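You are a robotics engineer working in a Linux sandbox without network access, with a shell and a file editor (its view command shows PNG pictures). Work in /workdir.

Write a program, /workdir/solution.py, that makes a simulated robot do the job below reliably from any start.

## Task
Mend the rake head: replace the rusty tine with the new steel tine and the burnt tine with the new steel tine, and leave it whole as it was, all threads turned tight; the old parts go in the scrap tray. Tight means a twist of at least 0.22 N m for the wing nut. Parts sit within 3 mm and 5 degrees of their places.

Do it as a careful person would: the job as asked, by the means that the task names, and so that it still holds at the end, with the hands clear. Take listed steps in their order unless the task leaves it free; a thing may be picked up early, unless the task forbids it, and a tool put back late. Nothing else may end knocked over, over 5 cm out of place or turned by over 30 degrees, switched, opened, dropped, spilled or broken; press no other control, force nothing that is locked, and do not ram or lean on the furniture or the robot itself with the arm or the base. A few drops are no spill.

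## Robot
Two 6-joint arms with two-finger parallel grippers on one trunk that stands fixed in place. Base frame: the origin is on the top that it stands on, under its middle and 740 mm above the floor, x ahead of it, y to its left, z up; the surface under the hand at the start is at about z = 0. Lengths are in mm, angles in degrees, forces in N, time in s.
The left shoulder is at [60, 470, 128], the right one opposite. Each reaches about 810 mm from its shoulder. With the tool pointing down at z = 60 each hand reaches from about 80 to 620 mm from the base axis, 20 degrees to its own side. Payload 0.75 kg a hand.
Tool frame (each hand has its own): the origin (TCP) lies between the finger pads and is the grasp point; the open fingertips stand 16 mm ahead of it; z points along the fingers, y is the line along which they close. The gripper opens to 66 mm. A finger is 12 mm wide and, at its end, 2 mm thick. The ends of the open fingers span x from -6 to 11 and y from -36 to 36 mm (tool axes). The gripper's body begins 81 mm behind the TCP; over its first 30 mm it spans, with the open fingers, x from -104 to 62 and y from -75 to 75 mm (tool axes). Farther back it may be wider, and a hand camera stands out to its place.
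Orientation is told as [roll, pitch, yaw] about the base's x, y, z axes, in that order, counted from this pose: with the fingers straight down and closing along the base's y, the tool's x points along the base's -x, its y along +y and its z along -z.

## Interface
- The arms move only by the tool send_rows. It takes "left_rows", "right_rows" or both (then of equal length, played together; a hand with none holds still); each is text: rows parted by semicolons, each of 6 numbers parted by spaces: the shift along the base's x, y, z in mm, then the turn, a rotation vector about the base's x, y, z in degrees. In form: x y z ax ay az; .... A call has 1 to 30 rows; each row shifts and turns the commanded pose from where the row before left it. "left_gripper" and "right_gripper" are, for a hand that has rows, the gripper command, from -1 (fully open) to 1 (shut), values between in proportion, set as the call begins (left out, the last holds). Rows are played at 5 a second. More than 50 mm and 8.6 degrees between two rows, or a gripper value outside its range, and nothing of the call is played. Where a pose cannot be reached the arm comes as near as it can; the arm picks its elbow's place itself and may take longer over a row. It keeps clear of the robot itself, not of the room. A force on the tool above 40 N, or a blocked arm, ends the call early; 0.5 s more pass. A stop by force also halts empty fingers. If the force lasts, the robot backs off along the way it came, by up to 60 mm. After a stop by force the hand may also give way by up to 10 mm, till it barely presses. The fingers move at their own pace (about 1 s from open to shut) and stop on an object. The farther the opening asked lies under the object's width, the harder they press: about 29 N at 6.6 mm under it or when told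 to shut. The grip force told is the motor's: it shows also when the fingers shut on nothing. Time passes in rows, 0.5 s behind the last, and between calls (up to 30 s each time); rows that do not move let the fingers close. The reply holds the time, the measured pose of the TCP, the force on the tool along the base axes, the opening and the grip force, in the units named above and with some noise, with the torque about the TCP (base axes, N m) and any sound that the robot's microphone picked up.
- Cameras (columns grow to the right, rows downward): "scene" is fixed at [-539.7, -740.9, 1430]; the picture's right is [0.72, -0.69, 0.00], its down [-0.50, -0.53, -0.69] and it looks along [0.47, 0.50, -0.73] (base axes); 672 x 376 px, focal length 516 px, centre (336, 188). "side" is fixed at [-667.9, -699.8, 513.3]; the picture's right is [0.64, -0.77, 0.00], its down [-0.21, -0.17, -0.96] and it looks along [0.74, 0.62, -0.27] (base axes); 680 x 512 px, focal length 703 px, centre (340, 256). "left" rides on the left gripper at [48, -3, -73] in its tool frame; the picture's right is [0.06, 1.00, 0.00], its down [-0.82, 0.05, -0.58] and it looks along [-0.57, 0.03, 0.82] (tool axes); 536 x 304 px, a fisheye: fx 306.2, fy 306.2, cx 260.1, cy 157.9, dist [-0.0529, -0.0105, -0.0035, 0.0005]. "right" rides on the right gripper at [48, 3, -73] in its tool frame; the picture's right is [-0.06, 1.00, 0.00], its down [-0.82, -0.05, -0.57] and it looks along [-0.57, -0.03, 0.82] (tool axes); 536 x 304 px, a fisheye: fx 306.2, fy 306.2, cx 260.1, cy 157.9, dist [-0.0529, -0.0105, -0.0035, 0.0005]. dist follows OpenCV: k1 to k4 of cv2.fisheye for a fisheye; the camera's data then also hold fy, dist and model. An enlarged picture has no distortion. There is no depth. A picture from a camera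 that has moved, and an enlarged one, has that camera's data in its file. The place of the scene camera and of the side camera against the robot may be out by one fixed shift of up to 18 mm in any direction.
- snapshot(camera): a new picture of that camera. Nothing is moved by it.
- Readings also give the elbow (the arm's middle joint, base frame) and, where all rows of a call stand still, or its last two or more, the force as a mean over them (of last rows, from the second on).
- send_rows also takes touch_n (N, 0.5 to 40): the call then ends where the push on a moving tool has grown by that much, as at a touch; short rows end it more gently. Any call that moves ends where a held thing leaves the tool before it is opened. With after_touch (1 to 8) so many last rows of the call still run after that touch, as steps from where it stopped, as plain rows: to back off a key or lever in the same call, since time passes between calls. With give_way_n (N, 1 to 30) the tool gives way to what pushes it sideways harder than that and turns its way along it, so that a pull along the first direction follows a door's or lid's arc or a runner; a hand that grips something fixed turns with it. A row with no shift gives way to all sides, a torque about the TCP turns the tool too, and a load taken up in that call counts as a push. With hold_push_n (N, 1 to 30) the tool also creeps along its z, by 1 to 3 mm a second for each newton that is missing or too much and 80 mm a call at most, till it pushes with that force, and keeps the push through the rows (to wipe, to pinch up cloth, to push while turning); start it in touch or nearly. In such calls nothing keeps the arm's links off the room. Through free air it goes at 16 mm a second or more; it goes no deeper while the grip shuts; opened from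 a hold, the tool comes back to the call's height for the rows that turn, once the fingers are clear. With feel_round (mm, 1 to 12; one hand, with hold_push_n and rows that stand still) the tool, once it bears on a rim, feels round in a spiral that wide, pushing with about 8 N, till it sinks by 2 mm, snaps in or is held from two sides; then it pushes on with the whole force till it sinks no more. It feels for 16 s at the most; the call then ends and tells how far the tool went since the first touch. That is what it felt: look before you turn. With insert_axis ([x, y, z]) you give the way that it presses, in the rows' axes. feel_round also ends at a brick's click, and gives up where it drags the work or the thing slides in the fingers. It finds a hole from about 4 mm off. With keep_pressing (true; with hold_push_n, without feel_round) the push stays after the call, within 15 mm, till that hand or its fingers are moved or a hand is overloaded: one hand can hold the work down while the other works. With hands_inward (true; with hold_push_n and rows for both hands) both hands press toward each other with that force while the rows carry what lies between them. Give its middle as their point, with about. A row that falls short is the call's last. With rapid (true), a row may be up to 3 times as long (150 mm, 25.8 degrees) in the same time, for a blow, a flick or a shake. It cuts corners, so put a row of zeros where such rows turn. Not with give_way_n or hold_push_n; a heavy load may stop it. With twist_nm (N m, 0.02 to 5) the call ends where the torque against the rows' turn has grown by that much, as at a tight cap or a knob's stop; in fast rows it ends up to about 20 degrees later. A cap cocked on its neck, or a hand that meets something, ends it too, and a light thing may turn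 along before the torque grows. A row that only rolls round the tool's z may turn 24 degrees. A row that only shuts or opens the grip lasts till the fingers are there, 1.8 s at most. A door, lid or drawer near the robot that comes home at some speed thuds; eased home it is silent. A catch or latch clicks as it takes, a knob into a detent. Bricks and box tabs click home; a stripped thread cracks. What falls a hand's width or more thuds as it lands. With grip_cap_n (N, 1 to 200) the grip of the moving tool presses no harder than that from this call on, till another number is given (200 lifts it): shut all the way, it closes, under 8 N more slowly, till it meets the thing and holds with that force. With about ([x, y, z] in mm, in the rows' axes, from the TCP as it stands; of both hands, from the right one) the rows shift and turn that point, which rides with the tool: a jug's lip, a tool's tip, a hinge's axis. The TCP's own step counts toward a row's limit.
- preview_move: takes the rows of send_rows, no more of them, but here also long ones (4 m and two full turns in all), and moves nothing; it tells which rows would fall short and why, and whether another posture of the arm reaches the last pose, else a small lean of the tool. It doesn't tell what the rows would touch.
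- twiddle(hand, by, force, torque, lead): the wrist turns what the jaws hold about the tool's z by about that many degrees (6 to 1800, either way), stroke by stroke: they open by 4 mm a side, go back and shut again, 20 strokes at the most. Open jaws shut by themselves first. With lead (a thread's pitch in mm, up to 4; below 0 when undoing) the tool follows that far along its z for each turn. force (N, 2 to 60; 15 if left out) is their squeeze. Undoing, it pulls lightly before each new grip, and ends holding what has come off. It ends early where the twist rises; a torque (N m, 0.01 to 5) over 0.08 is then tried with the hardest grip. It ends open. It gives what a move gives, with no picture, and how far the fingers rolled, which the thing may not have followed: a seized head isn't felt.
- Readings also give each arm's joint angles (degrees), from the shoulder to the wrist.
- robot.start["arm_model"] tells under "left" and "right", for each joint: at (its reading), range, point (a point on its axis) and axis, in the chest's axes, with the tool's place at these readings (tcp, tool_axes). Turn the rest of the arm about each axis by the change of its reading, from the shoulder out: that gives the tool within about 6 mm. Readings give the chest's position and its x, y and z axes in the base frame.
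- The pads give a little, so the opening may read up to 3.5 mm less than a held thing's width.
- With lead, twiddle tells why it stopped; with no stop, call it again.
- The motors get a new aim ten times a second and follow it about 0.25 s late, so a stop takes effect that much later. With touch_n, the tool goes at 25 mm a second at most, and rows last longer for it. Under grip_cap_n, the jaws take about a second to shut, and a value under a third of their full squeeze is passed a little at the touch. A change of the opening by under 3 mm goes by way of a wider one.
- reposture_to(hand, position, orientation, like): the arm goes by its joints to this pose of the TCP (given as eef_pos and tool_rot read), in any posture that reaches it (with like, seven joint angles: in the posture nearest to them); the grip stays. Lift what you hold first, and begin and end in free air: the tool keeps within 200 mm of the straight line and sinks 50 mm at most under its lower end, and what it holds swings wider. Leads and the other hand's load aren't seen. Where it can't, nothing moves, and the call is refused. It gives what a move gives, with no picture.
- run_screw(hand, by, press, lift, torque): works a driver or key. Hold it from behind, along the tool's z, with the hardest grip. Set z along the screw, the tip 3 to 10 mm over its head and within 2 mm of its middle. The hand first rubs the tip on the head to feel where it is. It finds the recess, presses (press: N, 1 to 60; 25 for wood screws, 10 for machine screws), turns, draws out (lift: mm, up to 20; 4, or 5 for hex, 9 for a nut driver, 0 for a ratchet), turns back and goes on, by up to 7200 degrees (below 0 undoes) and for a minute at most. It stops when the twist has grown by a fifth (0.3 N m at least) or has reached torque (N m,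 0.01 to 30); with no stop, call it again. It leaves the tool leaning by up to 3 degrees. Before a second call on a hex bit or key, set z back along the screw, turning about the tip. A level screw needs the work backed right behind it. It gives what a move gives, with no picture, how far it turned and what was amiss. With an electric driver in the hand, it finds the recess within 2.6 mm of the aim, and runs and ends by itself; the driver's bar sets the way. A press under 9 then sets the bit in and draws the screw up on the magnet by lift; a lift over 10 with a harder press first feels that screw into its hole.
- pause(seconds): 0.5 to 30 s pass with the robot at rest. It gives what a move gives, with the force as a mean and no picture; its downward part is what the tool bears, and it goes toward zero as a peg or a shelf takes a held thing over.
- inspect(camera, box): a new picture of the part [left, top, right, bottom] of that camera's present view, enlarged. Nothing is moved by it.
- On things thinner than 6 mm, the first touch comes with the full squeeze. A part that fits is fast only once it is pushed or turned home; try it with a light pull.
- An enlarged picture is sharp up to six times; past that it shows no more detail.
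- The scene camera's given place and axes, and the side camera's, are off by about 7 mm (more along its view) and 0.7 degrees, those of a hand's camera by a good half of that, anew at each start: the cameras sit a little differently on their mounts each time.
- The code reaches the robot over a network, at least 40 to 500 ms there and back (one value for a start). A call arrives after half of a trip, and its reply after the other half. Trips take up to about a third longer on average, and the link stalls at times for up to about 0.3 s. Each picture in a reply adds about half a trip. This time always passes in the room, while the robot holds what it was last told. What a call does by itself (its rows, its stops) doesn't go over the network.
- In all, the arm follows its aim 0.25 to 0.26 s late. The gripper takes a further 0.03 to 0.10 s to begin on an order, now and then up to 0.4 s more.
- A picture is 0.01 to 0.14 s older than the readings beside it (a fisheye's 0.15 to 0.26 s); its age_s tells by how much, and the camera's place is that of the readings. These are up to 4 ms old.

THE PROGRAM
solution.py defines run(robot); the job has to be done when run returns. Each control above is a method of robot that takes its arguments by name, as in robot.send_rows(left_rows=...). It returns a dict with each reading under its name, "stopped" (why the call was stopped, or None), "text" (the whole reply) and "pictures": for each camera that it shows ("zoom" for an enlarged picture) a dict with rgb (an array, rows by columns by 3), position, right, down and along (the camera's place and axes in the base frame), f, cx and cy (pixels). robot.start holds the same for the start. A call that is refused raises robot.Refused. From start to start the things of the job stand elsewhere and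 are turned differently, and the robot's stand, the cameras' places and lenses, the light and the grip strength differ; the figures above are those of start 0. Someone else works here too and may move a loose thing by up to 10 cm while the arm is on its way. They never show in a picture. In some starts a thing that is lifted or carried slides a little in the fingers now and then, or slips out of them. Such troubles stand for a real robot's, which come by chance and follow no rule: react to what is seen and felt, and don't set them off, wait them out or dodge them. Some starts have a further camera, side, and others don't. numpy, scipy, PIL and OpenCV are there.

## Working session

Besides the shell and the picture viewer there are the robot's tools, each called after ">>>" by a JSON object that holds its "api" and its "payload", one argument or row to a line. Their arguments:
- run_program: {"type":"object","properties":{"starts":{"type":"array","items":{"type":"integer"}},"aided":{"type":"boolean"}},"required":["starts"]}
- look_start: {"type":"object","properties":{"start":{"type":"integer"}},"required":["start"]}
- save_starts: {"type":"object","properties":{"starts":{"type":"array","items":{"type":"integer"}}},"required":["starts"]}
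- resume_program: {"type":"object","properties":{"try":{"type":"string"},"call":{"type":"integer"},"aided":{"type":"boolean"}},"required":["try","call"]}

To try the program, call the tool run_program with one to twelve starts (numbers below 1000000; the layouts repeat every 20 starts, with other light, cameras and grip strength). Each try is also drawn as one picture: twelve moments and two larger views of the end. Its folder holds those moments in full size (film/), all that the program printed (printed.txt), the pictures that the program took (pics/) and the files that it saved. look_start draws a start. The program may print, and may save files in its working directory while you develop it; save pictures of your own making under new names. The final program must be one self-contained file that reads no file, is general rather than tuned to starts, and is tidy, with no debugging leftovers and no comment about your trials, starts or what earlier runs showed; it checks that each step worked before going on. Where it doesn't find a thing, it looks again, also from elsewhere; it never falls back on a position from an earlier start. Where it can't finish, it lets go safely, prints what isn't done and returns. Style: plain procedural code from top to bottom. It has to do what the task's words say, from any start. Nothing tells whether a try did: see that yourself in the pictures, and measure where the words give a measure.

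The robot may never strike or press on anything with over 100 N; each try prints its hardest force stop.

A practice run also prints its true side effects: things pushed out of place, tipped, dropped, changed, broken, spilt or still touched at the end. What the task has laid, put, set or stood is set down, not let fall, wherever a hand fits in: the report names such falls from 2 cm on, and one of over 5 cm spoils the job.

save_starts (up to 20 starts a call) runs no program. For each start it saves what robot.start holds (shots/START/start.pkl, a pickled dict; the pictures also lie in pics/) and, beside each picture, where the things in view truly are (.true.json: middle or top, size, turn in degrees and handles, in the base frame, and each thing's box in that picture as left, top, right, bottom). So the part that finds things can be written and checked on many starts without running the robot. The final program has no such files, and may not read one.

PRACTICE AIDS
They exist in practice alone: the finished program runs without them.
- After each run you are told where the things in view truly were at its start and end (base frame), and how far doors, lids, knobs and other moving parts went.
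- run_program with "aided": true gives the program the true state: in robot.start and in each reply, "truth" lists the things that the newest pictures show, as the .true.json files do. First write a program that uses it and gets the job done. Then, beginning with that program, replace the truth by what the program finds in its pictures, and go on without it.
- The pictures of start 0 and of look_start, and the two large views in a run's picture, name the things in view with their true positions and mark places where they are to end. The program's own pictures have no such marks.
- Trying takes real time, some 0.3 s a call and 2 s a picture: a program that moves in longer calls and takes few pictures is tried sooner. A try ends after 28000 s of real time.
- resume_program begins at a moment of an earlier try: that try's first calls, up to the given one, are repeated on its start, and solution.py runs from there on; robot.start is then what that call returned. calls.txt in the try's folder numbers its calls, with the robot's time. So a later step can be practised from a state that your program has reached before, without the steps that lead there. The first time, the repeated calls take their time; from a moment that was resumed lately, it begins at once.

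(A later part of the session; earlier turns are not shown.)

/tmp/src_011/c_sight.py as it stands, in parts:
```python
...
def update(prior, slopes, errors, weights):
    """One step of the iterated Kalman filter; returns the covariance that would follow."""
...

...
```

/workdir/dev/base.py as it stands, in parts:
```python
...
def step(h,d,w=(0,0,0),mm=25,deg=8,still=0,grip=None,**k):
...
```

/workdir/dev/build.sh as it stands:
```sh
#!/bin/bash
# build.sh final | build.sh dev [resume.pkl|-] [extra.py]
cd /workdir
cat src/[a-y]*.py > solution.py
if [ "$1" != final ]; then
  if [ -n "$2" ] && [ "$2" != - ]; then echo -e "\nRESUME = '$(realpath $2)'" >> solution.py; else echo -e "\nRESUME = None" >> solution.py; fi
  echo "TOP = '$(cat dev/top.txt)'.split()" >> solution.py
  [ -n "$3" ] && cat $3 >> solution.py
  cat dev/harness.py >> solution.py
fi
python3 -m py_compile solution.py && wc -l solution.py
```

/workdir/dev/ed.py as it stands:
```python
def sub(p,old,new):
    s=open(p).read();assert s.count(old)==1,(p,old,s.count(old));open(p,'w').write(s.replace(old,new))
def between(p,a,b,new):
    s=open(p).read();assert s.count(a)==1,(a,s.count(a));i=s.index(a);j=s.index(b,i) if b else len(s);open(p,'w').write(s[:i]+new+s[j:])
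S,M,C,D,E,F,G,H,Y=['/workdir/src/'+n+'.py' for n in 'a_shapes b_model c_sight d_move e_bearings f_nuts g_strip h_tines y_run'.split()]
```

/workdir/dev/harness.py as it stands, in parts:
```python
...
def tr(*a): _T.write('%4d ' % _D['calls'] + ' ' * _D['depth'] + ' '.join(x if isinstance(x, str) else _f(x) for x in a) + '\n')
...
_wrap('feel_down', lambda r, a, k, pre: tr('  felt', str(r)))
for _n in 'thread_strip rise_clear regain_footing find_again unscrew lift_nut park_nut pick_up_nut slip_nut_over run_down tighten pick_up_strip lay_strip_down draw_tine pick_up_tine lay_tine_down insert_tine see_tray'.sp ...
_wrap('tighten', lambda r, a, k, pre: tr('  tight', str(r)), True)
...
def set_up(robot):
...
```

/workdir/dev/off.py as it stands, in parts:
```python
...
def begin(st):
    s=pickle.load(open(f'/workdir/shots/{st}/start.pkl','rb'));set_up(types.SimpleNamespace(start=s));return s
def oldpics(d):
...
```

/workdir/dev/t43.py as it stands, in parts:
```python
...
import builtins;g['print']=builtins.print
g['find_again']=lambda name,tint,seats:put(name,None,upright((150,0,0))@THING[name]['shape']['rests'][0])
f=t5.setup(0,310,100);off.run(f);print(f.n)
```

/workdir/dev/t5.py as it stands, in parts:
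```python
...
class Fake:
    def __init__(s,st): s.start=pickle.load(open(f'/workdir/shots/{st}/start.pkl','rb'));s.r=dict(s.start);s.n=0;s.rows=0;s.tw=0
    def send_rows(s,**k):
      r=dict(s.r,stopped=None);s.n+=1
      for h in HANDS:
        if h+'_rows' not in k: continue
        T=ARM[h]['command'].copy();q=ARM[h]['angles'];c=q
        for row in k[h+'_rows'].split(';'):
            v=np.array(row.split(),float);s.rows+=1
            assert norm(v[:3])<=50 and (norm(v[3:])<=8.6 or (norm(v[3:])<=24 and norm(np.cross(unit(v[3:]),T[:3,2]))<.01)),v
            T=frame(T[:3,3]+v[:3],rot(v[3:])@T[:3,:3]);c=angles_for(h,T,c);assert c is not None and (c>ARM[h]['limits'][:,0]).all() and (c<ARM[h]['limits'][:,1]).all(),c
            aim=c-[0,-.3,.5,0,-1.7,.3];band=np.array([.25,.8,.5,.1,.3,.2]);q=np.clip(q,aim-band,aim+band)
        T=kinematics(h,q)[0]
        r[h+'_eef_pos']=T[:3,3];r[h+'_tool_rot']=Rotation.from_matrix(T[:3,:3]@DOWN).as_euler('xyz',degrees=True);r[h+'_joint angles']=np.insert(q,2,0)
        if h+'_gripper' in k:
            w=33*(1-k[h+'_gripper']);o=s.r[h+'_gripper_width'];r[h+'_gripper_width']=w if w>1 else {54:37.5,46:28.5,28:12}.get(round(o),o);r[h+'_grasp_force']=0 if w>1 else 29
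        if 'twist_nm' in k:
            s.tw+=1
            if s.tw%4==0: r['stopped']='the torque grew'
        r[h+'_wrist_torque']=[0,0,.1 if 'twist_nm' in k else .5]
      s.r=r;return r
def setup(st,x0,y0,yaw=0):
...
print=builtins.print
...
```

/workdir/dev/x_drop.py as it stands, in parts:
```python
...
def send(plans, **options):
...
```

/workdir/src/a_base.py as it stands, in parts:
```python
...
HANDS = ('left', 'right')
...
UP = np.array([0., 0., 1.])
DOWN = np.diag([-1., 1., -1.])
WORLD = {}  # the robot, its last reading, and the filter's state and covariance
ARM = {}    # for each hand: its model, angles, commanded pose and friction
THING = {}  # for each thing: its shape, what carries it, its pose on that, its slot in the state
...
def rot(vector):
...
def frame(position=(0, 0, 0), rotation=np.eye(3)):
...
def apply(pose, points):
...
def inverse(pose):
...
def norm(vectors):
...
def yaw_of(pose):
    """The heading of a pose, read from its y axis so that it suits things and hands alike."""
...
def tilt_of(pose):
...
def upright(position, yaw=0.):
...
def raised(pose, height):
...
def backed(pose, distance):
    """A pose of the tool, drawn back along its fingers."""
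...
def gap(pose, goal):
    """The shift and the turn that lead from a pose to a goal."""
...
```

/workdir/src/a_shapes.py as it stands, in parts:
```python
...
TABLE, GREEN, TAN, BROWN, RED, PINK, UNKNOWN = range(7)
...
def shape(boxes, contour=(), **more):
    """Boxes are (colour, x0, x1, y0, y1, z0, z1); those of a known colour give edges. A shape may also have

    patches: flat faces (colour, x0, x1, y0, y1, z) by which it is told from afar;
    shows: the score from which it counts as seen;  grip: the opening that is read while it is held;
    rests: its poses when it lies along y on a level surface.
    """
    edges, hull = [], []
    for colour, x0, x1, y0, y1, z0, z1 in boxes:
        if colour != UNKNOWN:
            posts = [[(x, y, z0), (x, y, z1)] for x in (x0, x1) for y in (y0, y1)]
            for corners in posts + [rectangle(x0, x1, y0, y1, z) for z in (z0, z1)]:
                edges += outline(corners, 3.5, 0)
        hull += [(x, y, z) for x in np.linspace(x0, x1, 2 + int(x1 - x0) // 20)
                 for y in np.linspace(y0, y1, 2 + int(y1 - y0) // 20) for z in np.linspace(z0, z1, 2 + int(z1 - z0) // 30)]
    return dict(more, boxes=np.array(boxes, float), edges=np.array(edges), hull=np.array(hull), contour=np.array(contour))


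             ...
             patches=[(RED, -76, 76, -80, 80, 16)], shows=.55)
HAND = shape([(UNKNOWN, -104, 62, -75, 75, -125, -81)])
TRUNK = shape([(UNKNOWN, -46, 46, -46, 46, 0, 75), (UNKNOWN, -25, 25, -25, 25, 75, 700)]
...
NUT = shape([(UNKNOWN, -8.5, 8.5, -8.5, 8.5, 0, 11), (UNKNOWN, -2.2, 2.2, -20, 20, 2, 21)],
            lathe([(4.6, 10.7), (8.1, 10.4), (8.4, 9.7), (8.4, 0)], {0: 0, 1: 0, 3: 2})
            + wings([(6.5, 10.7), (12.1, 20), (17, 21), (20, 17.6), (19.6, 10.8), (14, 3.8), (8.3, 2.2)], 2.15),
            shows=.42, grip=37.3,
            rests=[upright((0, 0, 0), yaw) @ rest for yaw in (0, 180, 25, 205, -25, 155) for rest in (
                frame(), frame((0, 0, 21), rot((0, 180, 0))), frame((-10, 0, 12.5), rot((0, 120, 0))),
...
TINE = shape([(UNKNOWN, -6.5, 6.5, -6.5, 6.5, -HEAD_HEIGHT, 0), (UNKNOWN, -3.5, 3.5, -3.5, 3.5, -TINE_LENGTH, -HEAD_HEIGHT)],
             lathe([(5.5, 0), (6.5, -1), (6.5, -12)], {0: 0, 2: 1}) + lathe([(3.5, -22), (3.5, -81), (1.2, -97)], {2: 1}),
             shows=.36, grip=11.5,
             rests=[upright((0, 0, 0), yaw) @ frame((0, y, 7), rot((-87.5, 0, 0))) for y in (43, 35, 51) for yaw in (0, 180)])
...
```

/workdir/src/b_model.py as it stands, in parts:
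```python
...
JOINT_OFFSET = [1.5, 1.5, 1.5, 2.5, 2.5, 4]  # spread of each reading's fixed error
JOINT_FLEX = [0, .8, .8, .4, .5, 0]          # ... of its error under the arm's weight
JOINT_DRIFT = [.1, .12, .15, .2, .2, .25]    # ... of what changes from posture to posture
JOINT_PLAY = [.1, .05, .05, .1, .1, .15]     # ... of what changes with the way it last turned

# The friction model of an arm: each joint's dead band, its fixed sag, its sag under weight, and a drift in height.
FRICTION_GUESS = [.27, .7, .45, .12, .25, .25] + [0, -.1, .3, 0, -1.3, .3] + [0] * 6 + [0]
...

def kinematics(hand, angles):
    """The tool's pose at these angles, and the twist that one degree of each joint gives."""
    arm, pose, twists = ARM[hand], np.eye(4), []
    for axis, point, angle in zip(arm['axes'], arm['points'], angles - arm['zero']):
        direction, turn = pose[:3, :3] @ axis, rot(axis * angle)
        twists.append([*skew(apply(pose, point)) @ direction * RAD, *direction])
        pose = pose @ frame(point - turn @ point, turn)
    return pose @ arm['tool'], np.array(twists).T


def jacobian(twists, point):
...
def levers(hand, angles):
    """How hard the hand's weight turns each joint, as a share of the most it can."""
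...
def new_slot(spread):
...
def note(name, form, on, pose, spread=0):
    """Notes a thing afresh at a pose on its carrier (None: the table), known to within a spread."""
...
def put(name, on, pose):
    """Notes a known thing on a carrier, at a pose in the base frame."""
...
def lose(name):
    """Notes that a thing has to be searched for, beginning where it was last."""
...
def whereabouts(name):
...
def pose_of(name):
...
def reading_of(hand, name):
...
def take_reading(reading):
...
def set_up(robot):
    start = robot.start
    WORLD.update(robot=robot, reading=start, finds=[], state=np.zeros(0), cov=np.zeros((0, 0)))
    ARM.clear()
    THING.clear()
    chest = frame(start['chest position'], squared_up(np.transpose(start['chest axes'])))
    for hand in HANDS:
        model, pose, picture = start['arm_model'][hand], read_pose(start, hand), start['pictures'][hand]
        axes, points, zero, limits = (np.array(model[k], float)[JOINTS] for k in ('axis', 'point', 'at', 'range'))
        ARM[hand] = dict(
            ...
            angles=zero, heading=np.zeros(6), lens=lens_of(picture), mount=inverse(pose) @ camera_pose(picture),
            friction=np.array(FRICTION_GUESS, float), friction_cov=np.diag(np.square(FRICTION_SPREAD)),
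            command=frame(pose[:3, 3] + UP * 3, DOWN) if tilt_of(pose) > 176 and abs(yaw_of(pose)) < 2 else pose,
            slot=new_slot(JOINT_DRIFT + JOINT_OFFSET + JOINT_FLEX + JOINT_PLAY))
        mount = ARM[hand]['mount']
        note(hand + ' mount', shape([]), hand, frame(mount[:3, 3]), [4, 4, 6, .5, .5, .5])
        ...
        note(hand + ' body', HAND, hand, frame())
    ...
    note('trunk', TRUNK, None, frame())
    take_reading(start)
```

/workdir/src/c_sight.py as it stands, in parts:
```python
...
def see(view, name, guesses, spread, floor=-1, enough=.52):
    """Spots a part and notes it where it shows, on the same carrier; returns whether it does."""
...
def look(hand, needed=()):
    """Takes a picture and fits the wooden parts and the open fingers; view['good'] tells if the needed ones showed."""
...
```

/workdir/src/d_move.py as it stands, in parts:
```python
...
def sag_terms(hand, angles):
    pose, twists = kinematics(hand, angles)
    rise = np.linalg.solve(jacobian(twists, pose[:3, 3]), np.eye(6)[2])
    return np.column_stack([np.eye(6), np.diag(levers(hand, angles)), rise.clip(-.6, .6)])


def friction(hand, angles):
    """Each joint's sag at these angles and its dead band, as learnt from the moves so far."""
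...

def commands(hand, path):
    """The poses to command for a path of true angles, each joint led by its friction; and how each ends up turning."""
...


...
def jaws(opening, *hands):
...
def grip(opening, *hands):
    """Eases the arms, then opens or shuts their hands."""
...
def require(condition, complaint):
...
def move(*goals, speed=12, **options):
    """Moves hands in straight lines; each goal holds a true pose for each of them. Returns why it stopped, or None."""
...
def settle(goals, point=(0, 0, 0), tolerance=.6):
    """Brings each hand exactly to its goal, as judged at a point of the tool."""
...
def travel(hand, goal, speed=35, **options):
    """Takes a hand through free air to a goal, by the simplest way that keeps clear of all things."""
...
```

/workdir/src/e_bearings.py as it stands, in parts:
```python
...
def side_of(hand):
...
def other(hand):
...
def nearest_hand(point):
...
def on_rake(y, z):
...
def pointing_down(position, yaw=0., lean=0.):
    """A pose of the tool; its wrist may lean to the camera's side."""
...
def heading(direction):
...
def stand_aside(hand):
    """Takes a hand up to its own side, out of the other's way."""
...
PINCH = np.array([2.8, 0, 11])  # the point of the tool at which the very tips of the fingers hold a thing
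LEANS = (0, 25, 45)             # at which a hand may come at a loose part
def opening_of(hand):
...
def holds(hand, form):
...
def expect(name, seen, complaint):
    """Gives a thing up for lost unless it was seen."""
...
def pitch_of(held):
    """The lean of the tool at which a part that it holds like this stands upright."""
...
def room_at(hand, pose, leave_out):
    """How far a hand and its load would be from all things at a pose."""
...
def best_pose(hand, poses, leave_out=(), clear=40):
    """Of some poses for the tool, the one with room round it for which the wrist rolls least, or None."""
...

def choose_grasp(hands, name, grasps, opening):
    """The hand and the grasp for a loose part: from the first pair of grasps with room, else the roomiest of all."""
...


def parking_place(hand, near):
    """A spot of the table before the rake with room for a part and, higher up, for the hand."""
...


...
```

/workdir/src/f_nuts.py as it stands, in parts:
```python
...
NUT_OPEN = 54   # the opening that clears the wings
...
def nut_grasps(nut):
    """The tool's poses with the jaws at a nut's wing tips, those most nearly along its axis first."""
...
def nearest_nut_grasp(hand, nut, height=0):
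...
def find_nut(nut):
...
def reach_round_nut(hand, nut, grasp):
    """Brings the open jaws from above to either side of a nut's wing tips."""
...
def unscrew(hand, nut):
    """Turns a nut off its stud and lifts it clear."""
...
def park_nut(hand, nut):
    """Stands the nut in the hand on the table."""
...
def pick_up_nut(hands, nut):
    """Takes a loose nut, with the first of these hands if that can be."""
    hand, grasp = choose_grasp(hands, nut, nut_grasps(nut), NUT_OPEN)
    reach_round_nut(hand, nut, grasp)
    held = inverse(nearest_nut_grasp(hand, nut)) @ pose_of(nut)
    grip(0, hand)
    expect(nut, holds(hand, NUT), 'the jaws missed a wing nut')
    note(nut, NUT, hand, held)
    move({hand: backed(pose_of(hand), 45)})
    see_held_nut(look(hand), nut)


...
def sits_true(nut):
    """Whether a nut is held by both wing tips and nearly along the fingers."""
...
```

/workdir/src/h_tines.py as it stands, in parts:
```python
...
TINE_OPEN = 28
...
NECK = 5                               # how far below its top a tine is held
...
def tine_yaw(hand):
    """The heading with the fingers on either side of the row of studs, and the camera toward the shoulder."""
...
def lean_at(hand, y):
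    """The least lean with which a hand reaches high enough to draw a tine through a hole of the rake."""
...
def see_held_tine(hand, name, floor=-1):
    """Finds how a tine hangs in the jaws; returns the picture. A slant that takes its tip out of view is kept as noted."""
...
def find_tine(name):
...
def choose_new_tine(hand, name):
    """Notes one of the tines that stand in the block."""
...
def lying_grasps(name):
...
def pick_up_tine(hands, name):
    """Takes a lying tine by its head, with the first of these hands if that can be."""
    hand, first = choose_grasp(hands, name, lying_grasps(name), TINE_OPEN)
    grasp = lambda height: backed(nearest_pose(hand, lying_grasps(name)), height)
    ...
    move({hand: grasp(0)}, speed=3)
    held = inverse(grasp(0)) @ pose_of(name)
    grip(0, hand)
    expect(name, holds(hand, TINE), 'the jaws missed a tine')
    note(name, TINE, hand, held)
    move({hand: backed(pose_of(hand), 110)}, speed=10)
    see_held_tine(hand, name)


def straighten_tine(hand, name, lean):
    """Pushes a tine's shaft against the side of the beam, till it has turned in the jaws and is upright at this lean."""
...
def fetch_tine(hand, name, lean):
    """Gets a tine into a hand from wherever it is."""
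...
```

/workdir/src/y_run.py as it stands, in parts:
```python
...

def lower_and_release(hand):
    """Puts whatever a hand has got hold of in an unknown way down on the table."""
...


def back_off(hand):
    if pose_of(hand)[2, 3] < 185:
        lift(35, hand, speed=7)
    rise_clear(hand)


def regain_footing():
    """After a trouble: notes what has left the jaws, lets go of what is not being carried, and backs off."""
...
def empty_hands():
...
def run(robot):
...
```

```bash
cd /workdir/dev; cat > e22.py <<'EOF'
from ed import *
# hand shape
sub(S,"HAND = shape([(UNKNOWN, -104, 62, -75, 75, -125, -81)])",
"""HAND = shape([(UNKNOWN, -24, 24, -80, 80, -106, -72), (UNKNOWN, -36, 36, -54, 54, -108, -91), (UNKNOWN, 20, 66, -14, 14, -103, -71),
              (UNKNOWN, -116, -30, -27, 27, -144, -87), (UNKNOWN, -40, 40, -40, 40, -200, -100)])""")
sub(S,"""    rests: its poses when it lies along y on a level surface.""","""    rests: its poses when it lies along y on a level surface;  waists: the heights at which it can be pinched.""")
sub(S,"shows=.42, grip=37.3,","shows=.42, grip=37.3, waists=[10],")
sub(S,"shows=.36, grip=11.5,","shows=.36, grip=11.5, waists=[-30, -55, -7, -80],")
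# friction
between(M,"# The friction model of an arm","\n\ndef kinematics","""# The friction model of an arm: each joint's dead band, its fixed sag, its sag under weight, and a drift of the aim.
FRICTION_GUESS = [.22, .55, .4, .1, .12, .25] + [0] * 6 + [0, 1.15, .8, .3, 0, 0] + [0] * 3
FRICTION_SPREAD = [.08, .2, .12, .05, .1, .08] + [.1, .2, .2, .1, .2, .2] + [0, .4, .5, .5, 1, 0] + [1.5] * 3
FRICTION_DRIFT = [.005] * 6 + [.014] * 6 + [0] * 6 + [.15] * 3
""")
between(M,"            friction=np.array(FRICTION_GUESS","        mount = ARM[hand]['mount']","""            command=pose, slot=new_slot(JOINT_DRIFT + JOINT_OFFSET + JOINT_FLEX + JOINT_PLAY))
""")
sub(M,"finds=[], state","finds=[], grasps=[], state")
sub(D,"""    rise = np.linalg.solve(jacobian(twists, pose[:3, 3]), np.eye(6)[2])
    return np.column_stack([np.eye(6), np.diag(levers(hand, angles)), rise.clip(-.6, .6)])""",
"""    shifts = np.linalg.inv(jacobian(twists, pose[:3, 3]))[:, :3]
    return np.hstack([np.eye(6), np.diag(levers(hand, angles)), shifts.clip(-.6, .6)])""")
sub(D,"def commands(hand, path):",'''def realign(hand):
    """Begins afresh with an arm's friction, and sets the robot's aim to one that is known and leaves the arm where it is."""
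    arm, robot = ARM[hand], WORLD['robot']
    arm.update(friction=np.array(FRICTION_GUESS, float), friction_cov=np.diag(np.square(FRICTION_SPREAD)))
    aim = kinematics(hand, arm['angles'] + friction(hand, arm['angles'])[0])[0]
    orientation = Rotation.from_matrix(aim[:3, :3] @ DOWN).as_euler('xyz', degrees=True)
    with suppress(robot.Refused):
        take_reading(robot.reposture_to(hand=hand, position=aim[:3, 3].tolist(), orientation=orientation.tolist(),
                                        like=reading_of(hand, 'joint angles')))
        arm['command'] = aim


def commands(hand, path):''')
sub(M,"""    take_reading(start)
""","""    take_reading(start)
    for hand in HANDS:
        realign(hand)
""")
# loose parts
between(E,"def choose_grasp(","def parking_place(",'''def choose_grasp(hands, grasps, opening, leave_out=()):
    """A hand and a grasp not yet tried: from the first pair of grasps with room, else the roomiest of all; or None."""
    grip(opening, *hands)
    room = lambda hand, grasp: min(room_at(hand, pose, leave_out) for pose in (raised(grasp, 4), backed(grasp, 30), backed(grasp, 60)))
    fresh = lambda hand, grasp: all(by != hand or norm(gap(grasp, tried)) > 15 for by, tried in WORLD['grasps'])
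    usable = lambda hand, pair: [grasp for grasp in pair if fresh(hand, grasp) and room(hand, grasp) > 1.5]
    options = [(hand, grasp) for hand in hands for pair in zip(grasps[::2], grasps[1::2])
               if (grasp := best_pose(hand, usable(hand, pair), leave_out, 110)) is not None]
    if not options:
        return None
    WORLD['grasps'].append(max(options, key=lambda option: min(5, room(*option))))
    return WORLD['grasps'][-1]


def grasp_for(hands, name, grasps, opening):
    """The hand and the grasp for a loose part. One that has none, or was missed twice, is fished out instead."""
    misses = sum(norm(gap(grasps[0], tried)[:3]) < 25 for _, tried in WORLD['grasps'])
    choice = misses < 2 and choose_grasp(hands, grasps, opening, [name])
    if not choice:
        fish_out(name)
    require(choice, 'a part had to be moved into the open')
    return choice


def close_on(hand, name, held):
    """Shuts the jaws on a part that is then held at this pose."""
    grip(0, hand)
    expect(name, holds(hand, THING[name]['shape']), 'the jaws missed a part')
    note(name, THING[name]['shape'], hand, held)
    WORLD['grasps'].clear()


def fish_out(name):
    """Takes a part in any way for which there is room, and puts it down in the open."""
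    pose, form = pose_of(name), THING[name]['shape']
    height = apply(pose, form['contour'][:, :3])[:, 2].min() + 6.5
    grasps = [pointing_down((*apply(pose, UP * waist)[:2], height + abs(lean) / 16), heading(pose[:, 2]) + yaw + flip, lean)
              @ frame((0, aside, 0) - PINCH) for lean in (*LEANS, -25) for waist in form['waists']
              for yaw in (0, 30, -30, 60, -60) for aside in (0, 16, -16) for flip in (0, 180)]
    choice = choose_grasp(HANDS, grasps, 54)
    expect(name, choice, 'a part lies out of reach')
    hand, grasp = choice
    stand_aside(other(hand))
    travel(hand, backed(grasp, 50))
    expect(name, see(look(hand), name, [pose], [3, 3, 3, 3, 3, 6]), 'a part is not where it lay')
    grasp = frame(gap(pose, pose_of(name))[:3]) @ grasp
    settle({hand: backed(grasp, 22)}, PINCH, 1.2)
    move({hand: grasp}, speed=4)
    grip(0, hand)
    put(name, hand, pose)
    move({hand: backed(pose_of(hand), 70)}, speed=7)
    if opening_of(hand) > 3:
        lower_and_release(hand)
    lose(name)


def lower_and_release(hand):
    """Puts whatever a hand has got hold of in an unknown way down on the table."""
    place = parking_place(hand, pose_of(hand)[:3, 3])
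    tool = best_pose(hand, [pointing_down(place + UP * 20, yaw) for yaw in range(0, 360, 30)], clear=110)
    require(tool is not None, 'there is no room to put a part down')
    travel(hand, raised(tool, 110))
    move({hand: tool}, speed=5, touch_n=15)
    grip(66, hand)


''')
between(Y,"def lower_and_release(hand):","def back_off(hand):","")
sub(Y,"""            back_off(hand)


def attempt""","""            back_off(hand)
        realign(hand)


def attempt""")
sub(F,"""    hand, grasp = choose_grasp(hands, nut, nut_grasps(nut), NUT_OPEN)
    reach_round_nut(hand, nut, grasp)
    held = inverse(nearest_nut_grasp(hand, nut)) @ pose_of(nut)
    grip(0, hand)
    expect(nut, holds(hand, NUT), 'the jaws missed a wing nut')
    note(nut, NUT, hand, held)
""","""    hand, grasp = grasp_for(hands, nut, nut_grasps(nut), NUT_OPEN)
    reach_round_nut(hand, nut, grasp)
    close_on(hand, nut, inverse(nearest_nut_grasp(hand, nut)) @ pose_of(nut))
""")
sub(H,"""    grip(0, hand)
    expect(name, holds(hand, TINE), 'the jaws missed a tine')
    note(name, TINE, hand, inverse(grasp()) @ upright(pose_of(name)[:3, 3], tine_yaw(hand)))
""","""    close_on(hand, name, inverse(grasp()) @ upright(pose_of(name)[:3, 3], tine_yaw(hand)))
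""")
sub(H,"hand, first = choose_grasp(hands, name, lying_grasps(name), TINE_OPEN)","hand, first = grasp_for(hands, name, lying_grasps(name), TINE_OPEN)")
sub(H,"""    held = inverse(grasp(0)) @ pose_of(name)
    grip(0, hand)
    expect(name, holds(hand, TINE), 'the jaws missed a tine')
    note(name, TINE, hand, held)
""","""    pitch = pitch_of(inverse(grasp(0)) @ pose_of(name))
    close_on(hand, name, frame(PINCH, rot((0, pitch, 0)) @ DOWN) @ frame(UP * NECK))
""")
EOF
python3 e22.py && python3 - <<'EOF'
import re
s=open('/workdir/dev/t5.py').read()
s=s.replace("    def send_rows(s,**k):","""    class Refused(Exception): pass
    def reposture_to(s,**k): return dict(s.r,stopped=None,text='')
    def send_rows(s,**k):""").replace("r=dict(s.r,stopped=None);s.n+=1","r=dict(s.r,stopped=None,text='');s.n+=1").replace("aim=c-[0,-.3,.5,0,-1.7,.3]","aim=c-levers(h,c)*[0,1.3,.6,.3,.5,0]")
open('/workdir/dev/t5.py','w').write(s)
s=open('/workdir/dev/off.py').read()
s=s.replace("set_up(types.SimpleNamespace(start=s))","set_up(types.SimpleNamespace(start=s,Refused=KeyError,reposture_to=lambda **k:s))")
open('/workdir/dev/off.py','w').write(s)
s=open('/workdir/dev/harness.py').read()
s=s.replace("'thread_strip rise_clear","'realign fish_out lower_and_release straighten_tine thread_strip rise_clear")
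open('/workdir/dev/harness.py','w').write(s)
EOF
(timeout 550 python3 t5.py 0 3 > /tmp/a.txt 2>&1 &) ; timeout 550 python3 t5.py 3 7; cat /tmp/a.txt
```

```text
260 50
The rake head is mended.
ok 388 2565 21 [[60.0, -160.0], [60.0, 170.0], [75.0, 245.0]]
310 150
The rake head is mended.
ok 386 2585 20 [[105.0, -145.0], [105.0, 155.0], [120.0, 245.0]]
260 0
The rake head is mended.
ok 401 2641 21 [[60.0, -160.0], [60.0, 170.0], [75.0, 245.0]]
260 150
The rake head is mended.
ok 386 2602 19 [[60.0, -160.0], [60.0, 170.0], [75.0, 245.0]]
310 100
The rake head is mended.
ok 387 2560 21 [[105.0, -145.0], [105.0, 155.0], [120.0, 245.0]]
310 0
The rake head is mended.
ok 399 2631 20 [[120.0, -235.0], [105.0, 155.0], [120.0, 245.0]]
260 100
The rake head is mended.
ok 390 2577 20 [[60.0, -160.0], [60.0, 170.0], [75.0, 245.0]]
```

```bash
cd /workdir/dev; cat > x_fish.py <<'EOF'

# ======================= recovery test (practice only) =======================
def attempt(step, *arguments):
    for tries in range(6):
        if WORLD['reading']['clock'] > 1050: raise RuntimeError('time')
        try:
            if tries: regain_footing()
            return step(*arguments) or True
        except Exception as trouble: print('trouble:', str(trouble))
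    print('GAVE UP', step.__name__)
    with suppress(Exception): empty_hands()
def _drop(name, rng):
    hand = whereabouts(name)
    stand_aside(other(hand))
    for _ in range(20):
        x, y = rng.uniform(-50, -8), side_of(hand) * rng.uniform(30, 170)
        z = 195 if THING[name]['shape'] is NUT else 215 if x > -35 else 170
        tool = best_pose(hand, [pointing_down(apply(pose_of('rake'), (x, y, z)), tine_yaw(hand) + f) for f in (0, 90)], clear=10)
        if tool is not None and room_at(hand, tool, ()) > 6: break
    travel(hand, tool); tr('TESTDROP', str(name), pose_of(hand), 'X %.0f Y %.0f' % (x, y))
    send({hand: [ARM[hand]['command']] * 2}, **jaws(opening_of(hand) + 14, hand))
    send({hand: [ARM[hand]['command']] * 2}, **jaws(0, hand))
    regain_footing()
def get_nut(nut):
    hand = nearest_hand(on_rake(nut[1], 0))
    find_nut(nut)
    if whereabouts(nut) == 'rake': unscrew(hand, nut)
    if whereabouts(nut) == 'table': pick_up_nut([hand, other(hand)], nut)
    if not sits_true(nut):
        park_nut(whereabouts(nut), nut); pick_up_nut([hand], nut)
def get_tine(name):
    hand = nearest_hand(pose_of('block')[:3, 3])
    if name not in THING: choose_new_tine(hand, name)
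    find_tine(name); fetch_tine(hand, name, 0); see_held_tine(hand, name)
    if pitch_of(THING[name]['pose']) > 22: straighten_tine(hand, name, lean_at(hand, 20) + 2)
def mend(to_do):
    rng = np.random.default_rng(int(abs(WORLD['robot'].start['left_eef_pos'][0] * 10 + WORLD['robot'].start['right_eef_pos'][1] * 1000)))
    attempt(survey)
    nuts = pose_of('rake')[1, 3] < 50 or pose_of('rake')[1, 3] > 125
    name, get = (('nut', -160 if pose_of('rake')[1, 3] < 50 else 160), get_nut) if nuts else ('first new tine', get_tine)
    for count in range(6):
        if not attempt(get, name) or WORLD['reading']['clock'] > 800 or count == 5: break
        _drop(name, rng)
    to_do.clear()
EOF
cat > t49.py <<'EOF'
import t5,off,sys
from off import *
g=off.__dict__
g['tr']=lambda *a:None
exec(open('x_fish.py').read(),g)
import builtins;g['print']=builtins.print
spots=iter([(-54,60,0,0),(-30,100,12,1),(-10,120,12,0),(70,120,0,0),(30,-100,12,1)]*9)
def fa(name,tint,seats):
    x,y,z,k=next(spots);print('put',name,x,y,z,k)
    put(name,None,pose_of('rake')@upright((x,y,z),90*k)@THING[name]['shape']['rests'][0])
g['find_again']=fa
_fo=fish_out
def fo(n):
    t=time.time();_fo(n);h,gr=WORLD['grasps'][-1];print('fished',h,gr[:3,3],yaw_of(gr),180-tilt_of(gr),time.time()-t)
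g['fish_out']=fo
for st,x,y in ((0,310,100),(4,310,0)):
    f=t5.setup(st,x,y);off.run(f);print(f.n)
EOF
timeout 550 python3 t49.py
```

```text
put first new tine -54 60 0 0
trouble: a part lies out of reach
put first new tine -30 100 12 1
put first new tine -10 120 12 0
trouble: a part lies out of reach
put first new tine 70 120 0 0
fished left [389.83 243.21  19.2 ] -149.99999999999997 25.0 13.535292148590088
trouble: a part had to be moved into the open
put first new tine 30 -100 12 1
put first new tine -54 60 0 0
trouble: a part lies out of reach
put first new tine -30 100 12 1
put first new tine -10 120 12 0
trouble: a part lies out of reach
put first new tine 70 120 0 0
fished left [389.83 243.21  19.2 ] -149.99999999999997 25.0 13.439031839370728
trouble: a part had to be moved into the open
put first new tine 30 -100 12 1
put first new tine -54 60 0 0
trouble: a part lies out of reach
put first new tine -30 100 12 1
The rake head is mended.
242
put ('nut', -160) -10 120 12 0
put ('nut', -160) 70 120 0 0
put ('nut', -160) 30 -100 12 1
fished right [ 342.11 -100.     31.22] 180.0 25.0 7.375437498092651
trouble: a part had to be moved into the open
put ('nut', -160) -54 60 0 0
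put ('nut', -160) -30 100 12 1
fished right [274.2  100.    31.07] -0.0 45.0 4.901290655136108
trouble: a part had to be moved into the open
put ('nut', -160) -10 120 12 0
put ('nut', -160) 70 120 0 0
The rake head is mended.
293
```

```bash
cd /workdir; cp -r src src_bak22; dev/build.sh dev - dev/x_fish.py
```

```text
2405 solution.py
```

>>> {"api": "run_program", "payload": {
  "starts": [160,165,164,174],
  "aided": true
}}

```text
start 160: the program ran to its end; ended at 846 s after 365 calls; force stops 0; side effects: none; picture: runs/022_start160/film.png
truly, at the start (base frame, mm): steel tine middle [310.0, 280.0, 72.0], turned -90.0 degrees; steel tine middle [310.0, 240.0, 72.0], turned -90.0 degrees; steel tine middle [310.0, 200.0, 72.0], turned -90.0 degrees; steel tine middle [310.0, 160.0, 72.0], turned -90.0 degrees; steel tine middle [310.0, 120.0, 72.0], turned -90.0 degrees; steel tine middle [286.0, 474.0, 79.0], turned -90.0 degrees; steel tine middle [310.0, 40.0, 72.0], turned -90.0 degrees; steel tine middle [286.0, 418.0, 79.0], turned -90.0 degrees; steel tine middle [310.0, -40.0, 72.0], turned -90.0 degrees; steel tine middle [310.0, -80.0, 72.0], turned -90.0 degrees; keeper strip middle [310.0, 100.0, 127.0], turned -90.0 degrees; wing nut middle [310.0, 260.0, 144.0], turned -90.0 degrees; wing nut middle [310.0, 100.0, 144.0], turned -90.0 degrees; wing nut middle [310.0, -60.0, 144.0], turned -90.0 degrees; rusty tine middle [310.0, 80.0, 72.0], turned -90.0 degrees; burnt tine middle [310.0, 0.0, 72.0], turned -90.0 degrees
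truly, at the end (base frame, mm): steel tine middle [310.0, 280.0, 72.0], turned -90.0 degrees; steel tine middle [310.0, 240.0, 72.0], turned -90.0 degrees; steel tine middle [310.0, 200.0, 72.0], turned -90.0 degrees; steel tine middle [310.0, 160.0, 72.0], turned -90.0 degrees; steel tine middle [310.0, 120.0, 72.0], turned -90.0 degrees; steel tine middle [286.0, 474.0, 79.0], turned -90.0 degrees; steel tine middle [310.0, 40.0, 72.0], turned -90.0 degrees; steel tine middle [201.0, 183.0, 5.0], turned -85.0 degrees; steel tine middle [310.0, -40.0, 72.0], turned -90.0 degrees; steel tine middle [310.0, -80.0, 72.0], turned -90.0 degrees; keeper strip middle [310.0, 100.0, 127.0], turned -90.0 degrees; wing nut middle [310.0, 260.0, 144.0], turned -90.0 degrees; wing nut middle [310.0, 100.0, 144.0], turned -90.0 degrees; wing nut middle [310.0, -60.0, 144.0], turned -90.0 degrees; rusty tine middle [310.0, 80.0, 72.0], turned -90.0 degrees; burnt tine middle [310.0, 0.0, 72.0], turned -90.0 degrees
114 trouble: the jaws missed a part
196 trouble: the jaws missed a part
229 trouble: the jaws missed a part
267 trouble: a part lies out of reach
300 trouble: the jaws missed a part
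331 trouble: a hand met something
348 trouble: a hand met something
348 GAVE UP get_tine
365 The rake head is mended.

start 165: the program ran to its end; ended at 416 s after 179 calls; force stops 1, the hardest at 47 N; side effects: scrap tray was pushed out of place; picture: runs/022_start165/film.png
truly, at the start (base frame, mm): steel tine middle [260.0, 240.0, 72.0], turned -90.0 degrees; steel tine middle [260.0, 200.0, 72.0], turned -90.0 degrees; steel tine middle [260.0, 160.0, 72.0], turned -90.0 degrees; steel tine middle [260.0, 120.0, 72.0], turned -90.0 degrees; steel tine middle [236.0, 474.0, 79.0], turned -90.0 degrees; steel tine middle [260.0, 40.0, 72.0], turned -90.0 degrees; steel tine middle [236.0, 418.0, 79.0], turned -90.0 degrees; steel tine middle [260.0, -40.0, 72.0], turned -90.0 degrees; steel tine middle [260.0, -80.0, 72.0], turned -90.0 degrees; keeper strip middle [260.0, 100.0, 127.0], turned -90.0 degrees; wing nut middle [260.0, 260.0, 144.0], turned -90.0 degrees; wing nut middle [260.0, 100.0, 144.0], turned -90.0 degrees; wing nut middle [260.0, -60.0, 144.0], turned -90.0 degrees; rusty tine middle [260.0, 80.0, 72.0], turned -90.0 degrees; burnt tine middle [260.0, 0.0, 72.0], turned -90.0 degrees; scrap tray top [260.0, -265.0, 4.0], turned -90.0 degrees
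truly, at the end (base frame, mm): steel tine middle [260.0, 200.0, 72.0], turned -90.0 degrees; steel tine middle [260.0, 160.0, 72.0], turned -90.0 degrees; steel tine middle [260.0, 120.0, 72.0], turned -90.0 degrees; steel tine middle [236.0, 474.0, 79.0], turned -90.0 degrees; steel tine middle [260.0, 40.0, 72.0], turned -90.0 degrees; steel tine middle [172.0, 295.0, 5.0], turned 49.0 degrees; steel tine middle [260.0, -40.0, 72.0], turned -90.0 degrees; steel tine middle [260.0, -80.0, 72.0], turned -90.0 degrees; keeper strip middle [260.0, 100.0, 127.0], turned -90.0 degrees; wing nut middle [260.0, 260.0, 144.0], turned -90.0 degrees; wing nut middle [260.0, 100.0, 144.0], turned -90.0 degrees; wing nut middle [260.0, -60.0, 144.0], turned -90.0 degrees; rusty tine middle [260.0, 80.0, 72.0], turned -90.0 degrees; burnt tine middle [260.0, 0.0, 72.0], turned -90.0 degrees; scrap tray top [154.0, -230.0, 4.0], turned -91.0 degrees; rake beam middle [325.0, 100.0, 114.0], turned -90.0 degrees
55 trouble: the left hand has no free way
65 trouble: a part lies out of reach
102 trouble: a part had to be moved into the open
124 trouble: a hand met something
135 trouble: a tine is not where it lay
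162 trouble: a hand met something
162 GAVE UP get_tine
179 The rake head is mended.

start 164: the program ran to its end; ended at 1189 s after 344 calls; force stops 0; side effects: none; picture: runs/022_start164/film.png
truly, at the start (base frame, mm): steel tine middle [310.0, 180.0, 72.0], turned -90.0 degrees; steel tine middle [310.0, 140.0, 72.0], turned -90.0 degrees; steel tine middle [310.0, 100.0, 72.0], turned -90.0 degrees; steel tine middle [310.0, 60.0, 72.0], turned -90.0 degrees; steel tine middle [310.0, 20.0, 72.0], turned -90.0 degrees; steel tine middle [286.0, 374.0, 79.0], turned -90.0 degrees; steel tine middle [310.0, -60.0, 72.0], turned -90.0 degrees; steel tine middle [286.0, 318.0, 79.0], turned -90.0 degrees; steel tine middle [310.0, -140.0, 72.0], turned -90.0 degrees; steel tine middle [310.0, -180.0, 72.0], turned -90.0 degrees; keeper strip middle [310.0, 0.0, 127.0], turned -90.0 degrees; wing nut middle [310.0, 160.0, 144.0], turned -90.0 degrees; wing nut middle [310.0, 0.0, 144.0], turned -90.0 degrees; wing nut middle [310.0, -160.0, 144.0], turned -90.0 degrees; rusty tine middle [310.0, -20.0, 72.0], turned -90.0 degrees; burnt tine middle [310.0, -100.0, 72.0], turned -90.0 degrees
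truly, at the end (base frame, mm): steel tine middle [311.0, 181.0, 72.0], turned -90.0 degrees; steel tine middle [311.0, 141.0, 72.0], turned -90.0 degrees; steel tine middle [311.0, 101.0, 72.0], turned -90.0 degrees; steel tine middle [311.0, 61.0, 72.0], turned -90.0 degrees; steel tine middle [311.0, 21.0, 72.0], turned -90.0 degrees; steel tine middle [286.0, 374.0, 79.0], turned -90.0 degrees; steel tine middle [311.0, -59.0, 72.0], turned -90.0 degrees; steel tine middle [286.0, 318.0, 79.0], turned -90.0 degrees; steel tine middle [311.0, -139.0, 72.0], turned -90.0 degrees; steel tine middle [311.0, -179.0, 72.0], turned -90.0 degrees; keeper strip middle [311.0, 1.0, 127.0], turned -90.0 degrees; wing nut middle [311.0, 161.0, 144.0], turned -90.0 degrees; wing nut middle [311.0, 1.0, 144.0], turned -90.0 degrees; wing nut middle [127.0, -259.0, 8.0], turned -31.0 degrees; rusty tine middle [311.0, -19.0, 72.0], turned -90.0 degrees; burnt tine middle [311.0, -99.0, 72.0], turned -90.0 degrees
112 trouble: a part had to be moved into the open
131 trouble: a wing nut is not where it was
203 trouble: a wing nut is not where it was
267 trouble: a wing nut does not stand where it was put
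303 trouble: a wing nut does not stand where it was put
344 trouble: a wing nut does not stand where it was put
344 Not done: replacing the rusty tine, replacing the burnt tine, putting the keeper strip back, tightening the wing nuts.

start 174: the program ran to its end; ended at 1895 s after 256 calls; force stops 0; side effects: none; picture: runs/022_start174/film.png
truly, at the start (base frame, mm): steel tine middle [260.0, 330.0, 72.0], turned -90.0 degrees; steel tine middle [260.0, 290.0, 72.0], turned -90.0 degrees; steel tine middle [260.0, 250.0, 72.0], turned -90.0 degrees; steel tine middle [260.0, 210.0, 72.0], turned -90.0 degrees; steel tine middle [260.0, 170.0, 72.0], turned -90.0 degrees; steel tine middle [236.0, 524.0, 79.0], turned -90.0 degrees; steel tine middle [260.0, 90.0, 72.0], turned -90.0 degrees; steel tine middle [236.0, 468.0, 79.0], turned -90.0 degrees; steel tine middle [260.0, 10.0, 72.0], turned -90.0 degrees; keeper strip middle [260.0, 150.0, 127.0], turned -90.0 degrees; wing nut middle [260.0, 310.0, 144.0], turned -90.0 degrees; wing nut middle [260.0, 150.0, 144.0], turned -90.0 degrees; wing nut middle [260.0, -10.0, 144.0], turned -90.0 degrees; rusty tine middle [260.0, 130.0, 72.0], turned -90.0 degrees; burnt tine middle [260.0, 50.0, 72.0], turned -90.0 degrees; scrap tray top [260.0, -215.0, 4.0], turned -90.0 degrees
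truly, at the end (base frame, mm): steel tine middle [259.0, 331.0, 72.0], turned -90.0 degrees; steel tine middle [259.0, 291.0, 72.0], turned -90.0 degrees; steel tine middle [259.0, 251.0, 72.0], turned -90.0 degrees; steel tine middle [259.0, 211.0, 72.0], turned -90.0 degrees; steel tine middle [259.0, 171.0, 72.0], turned -90.0 degrees; steel tine middle [236.0, 524.0, 79.0], turned -90.0 degrees; steel tine middle [259.0, 91.0, 72.0], turned -90.0 degrees; steel tine middle [236.0, 468.0, 79.0], turned -90.0 degrees; steel tine middle [259.0, 11.0, 72.0], turned -90.0 degrees; steel tine middle [259.0, -29.0, 72.0], turned -90.0 degrees; keeper strip middle [259.0, 151.0, 127.0], turned -90.0 degrees; wing nut middle [191.0, 258.0, 11.0], turned -1.0 degrees; wing nut middle [259.0, 151.0, 144.0], turned -90.0 degrees; wing nut middle [259.0, -9.0, 144.0], turned -90.0 degrees; rusty tine middle [259.0, 131.0, 72.0], turned -90.0 degrees; burnt tine middle [259.0, 51.0, 72.0], turned -90.0 degrees
171 trouble: a part lies out of reach
256 trouble: a part is not where it lay
256 Not done: replacing the rusty tine, replacing the burnt tine, putting the keeper strip back, tightening the wing nuts.
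```

```bash
cd /workdir; for s in 160 165 164 174; do echo "#### $s"; grep -E "====|PRINT|STOP|   in |END|SOUND|TESTDROP|fish_out|find_again|pick_up|straighten_t|lower_and" runs/022_start$s/trace.txt | cut -c1-190; done
```

```text
#### 160
   2 ==== step 1 survey clock 2 real 1
   8 ==== step 2 get_tine first new tine clock 16 real 29
  21 TESTDROP first new tine <281.2 232.2 214.9 y0.8 t0.3> X -26 Y 131
  22 SOUND heard thud, thud
  29 ==== step 3 get_tine first new tine clock 62 real 94
  29  find_again first new tine [[ 4.9  -0.04  0.03]
  64  pick_up_tine [left,right] first new tine
  78  straighten_tine left first new tine 2
  83 TESTDROP first new tine <284.0 162.8 215.5 y1.0 t0.5> X -26 Y 61
  91 ==== step 4 get_tine first new tine clock 236 real 430
  91  find_again first new tine [[ 4.9  -0.04  0.03]
  99  pick_up_tine [left,right] first new tine
 114  PRINT trouble: the jaws missed a part
 114     in attempt:2253 > get_tine:2279 > fetch_tine:2051 > pick_up_tine:1983 > close_on:1351 > expect:1284 > require:986
 123  find_again first new tine [[ 4.9  -0.04  0.03]
 134  pick_up_tine [left,right] first new tine
 148  straighten_tine left first new tine 2
 153 TESTDROP first new tine <281.2 187.7 214.0 y0.8 t0.3> X -27 Y 90
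 154 SOUND heard thud
 161 ==== step 5 get_tine first new tine clock 395 real 705
 161  find_again first new tine [[ 4.9  -0.04  0.03]
 183  pick_up_tine [left,right] first new tine
 196  PRINT trouble: the jaws missed a part
 196     in attempt:2253 > get_tine:2279 > fetch_tine:2051 > pick_up_tine:1983 > close_on:1351 > expect:1284 > require:986
 205  find_again first new tine [[ 4.9  -0.04  0.03]
 217  pick_up_tine [left,right] first new tine
 229  PRINT trouble: the jaws missed a part
 229     in attempt:2253 > get_tine:2279 > fetch_tine:2051 > pick_up_tine:1983 > close_on:1351 > expect:1284 > require:986
 236  find_again first new tine [[ 4.9  -0.04  0.03]
 263  pick_up_tine [left,right] first new tine
 265   fish_out first new tine
 267  PRINT trouble: a part lies out of reach
 267     in attempt:2253 > get_tine:2279 > fetch_tine:2051 > pick_up_tine:1974 > grasp_for:1343 > fish_out:1364 > expect:1284 > require:986
 273  find_again first new tine [[ 4.9  -0.04  0.03]
 288  pick_up_tine [left,right] first new tine
 300  PRINT trouble: the jaws missed a part
 300     in attempt:2253 > get_tine:2279 > fetch_tine:2051 > pick_up_tine:1983 > close_on:1351 > expect:1284 > require:986
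 307  find_again first new tine [[ 4.9  -0.04  0.03]
 322  pick_up_tine [left,right] first new tine
 331  PRINT trouble: a hand met something
 331     in attempt:2253 > get_tine:2279 > fetch_tine:2051 > pick_up_tine:1980 > settle:1024 > require:986
 338  pick_up_tine [left,right] first new tine
 348  PRINT trouble: a hand met something
 348     in attempt:2253 > get_tine:2279 > fetch_tine:2051 > pick_up_tine:1980 > settle:1024 > require:986
 348  PRINT GAVE UP get_tine
 355 ==== step 6 empty_hands clock 830 real 1334
 362 ==== step 7 withdraw clock 839 real 1342
 365 PRINT The rake head is mended.
 365 END real 1351
#### 165
   2 ==== step 1 survey clock 2 real 2
   6 ==== step 2 get_tine first new tine clock 16 real 33
  20 TESTDROP first new tine <222.8 246.2 173.8 y-89.6 t0.3> X -49 Y 143
  29 ==== step 3 get_tine first new tine clock 65 real 100
  29  find_again first new tine [[ 4.9  -0.04  0.03]
  51  pick_up_tine [left,right] first new tine
  53   fish_out first new tine
  55  PRINT trouble: the left hand has no free way
  55     in attempt:2253 > get_tine:2279 > fetch_tine:2051 > pick_up_tine:1974 > grasp_for:1343 > fish_out:1367 > travel:1098 > require:986
  61  pick_up_tine [left,right] first new tine
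  63   fish_out first new tine
  65  PRINT trouble: a part lies out of reach
  65     in attempt:2253 > get_tine:2279 > fetch_tine:2051 > pick_up_tine:1974 > grasp_for:1343 > fish_out:1364 > expect:1284 > require:986
  71  find_again first new tine [[ 4.9  -0.04  0.03]
  85  pick_up_tine [left,right] first new tine
  87   fish_out first new tine
  95      STOP stopped in row 7 (right hand): the force on the tool passed its limit at 47 N (the readings are from after the
  98    lower_and_release right
 100       STOP stopped in row 23 (right hand): the force on the tool changed by as much as was asked; the commanded pose now 
 102  PRINT trouble: a part had to be moved into the open
 102     in attempt:2253 > get_tine:2279 > fetch_tine:2051 > pick_up_tine:1974 > grasp_for:1344 > require:986
 109  find_again first new tine [[ 4.9  -0.04  0.03]
 117  pick_up_tine [left,right] first new tine
 124  PRINT trouble: a hand met something
 124     in attempt:2253 > get_tine:2279 > fetch_tine:2051 > pick_up_tine:1980 > settle:1024 > require:986
 131  pick_up_tine [left,right] first new tine
 135  PRINT trouble: a tine is not where it lay
 135     in attempt:2253 > get_tine:2279 > fetch_tine:2051 > pick_up_tine:1979 > expect:1284 > require:986
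 142  find_again first new tine [[ 4.9  -0.04  0.03]
 150  pick_up_tine [left,right] first new tine
 162  PRINT trouble: a hand met something
 162     in attempt:2253 > get_tine:2279 > fetch_tine:2051 > pick_up_tine:1980 > settle:1024 > require:986
 162  PRINT GAVE UP get_tine
 169 ==== step 4 empty_hands clock 400 real 664
 176 ==== step 5 withdraw clock 409 real 673
 179 PRINT The rake head is mended.
 179 END real 681
#### 164
   2 ==== step 1 survey clock 2 real 1
   6 ==== step 2 get_nut [nut,-160] clock 9 real 20
  83 TESTDROP ('nut', -160) <292.6 -113.8 194.8 y90.7 t0.5> X -16 Y -116
  84 SOUND heard thud
  91 ==== step 3 get_nut [nut,-160] clock 160 real 295
  91  find_again [nut,-160] [[ 4.9  -0.04  0.03]
  97  pick_up_nut [right,left] [nut,-160]
  99   fish_out [nut,-160]
 108    lower_and_release right
 110       STOP stopped in row 23 (right hand): the force on the tool changed by as much as was asked; the commanded pose now 
 112  PRINT trouble: a part had to be moved into the open
 112     in attempt:2253 > get_nut:2273 > pick_up_nut:1577 > grasp_for:1344 > require:986
 119  find_again [nut,-160] [[ 4.9  -0.04  0.03]
 127  pick_up_nut [right,left] [nut,-160]
 131  PRINT trouble: a wing nut is not where it was
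 131     in attempt:2253 > get_nut:2273 > pick_up_nut:1578 > reach_round_nut:1464 > expect:1284 > require:986
 138  find_again [nut,-160] [[ 4.9  -0.04  0.03]
 145  pick_up_nut [right,left] [nut,-160]
 165  pick_up_nut [right] [nut,-160]
 183 TESTDROP ('nut', -160) <278.4 -146.6 194.3 y89.9 t0.0> X -31 Y -149
 184 SOUND heard thud
 191 ==== step 4 get_nut [nut,-160] clock 449 real 807
 191  find_again [nut,-160] [[ 4.9  -0.04  0.03]
 199  pick_up_nut [right,left] [nut,-160]
 203  PRINT trouble: a wing nut is not where it was
 203     in attempt:2253 > get_nut:2273 > pick_up_nut:1578 > reach_round_nut:1464 > expect:1284 > require:986
 210  find_again [nut,-160] [[ 4.9  -0.04  0.03]
 244  pick_up_nut [right,left] [nut,-160]
 267  PRINT trouble: a wing nut does not stand where it was put
 267     in attempt:2253 > get_nut:2275 > park_nut:1572 > expect:1284 > require:986
 274  find_again [nut,-160] [[ 4.9  -0.04  0.03]
 282  pick_up_nut [right,left] [nut,-160]
 303  PRINT trouble: a wing nut does not stand where it was put
 303     in attempt:2253 > get_nut:2275 > park_nut:1572 > expect:1284 > require:986
 310  find_again [nut,-160] [[ 4.9  -0.04  0.03]
 325  pick_up_nut [right,left] [nut,-160]
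 344  PRINT trouble: a wing nut does not stand where it was put
 344     in attempt:2253 > get_nut:2275 > park_nut:1572 > expect:1284 > require:986
 344 ==== step 5 empty_hands clock 1189 real 2063
 344 ==== step 6 withdraw clock 1189 real 2063
 344 PRINT Not done: replacing the rusty tine, replacing the burnt tine, putting the keeper strip back, tightening the wing nuts.
 344 END real 2063
#### 174
   2 ==== step 1 survey clock 2 real 1
   6 ==== step 2 get_nut [nut,160] clock 17 real 34
  80 TESTDROP ('nut', 160) <210.0 261.7 197.2 y-90.1 t0.2> X -45 Y 105
  81 SOUND heard thud
  88 ==== step 3 get_nut [nut,160] clock 205 real 356
  88  find_again [nut,160] [[ 4.9  -0.04  0.03]
 167  pick_up_nut [left,right] [nut,160]
 169   fish_out [nut,160]
 171  PRINT trouble: a part lies out of reach
 171     in attempt:2253 > get_nut:2273 > pick_up_nut:1577 > grasp_for:1343 > fish_out:1364 > expect:1284 > require:986
 177  find_again [nut,160] [[ 4.9  -0.04  0.03]
 249  pick_up_nut [left,right] [nut,160]
 251   fish_out [nut,160]
 256  PRINT trouble: a part is not where it lay
 256     in attempt:2253 > get_nut:2273 > pick_up_nut:1577 > grasp_for:1343 > fish_out:1368 > expect:1284 > require:986
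 256 ==== step 4 empty_hands clock 1894 real 3248
 256 ==== step 5 withdraw clock 1894 real 3248
 256 PRINT Not done: replacing the rusty tine, replacing the burnt tine, putting the keeper strip back, tightening the wing nuts.
 256 END real 3248
```

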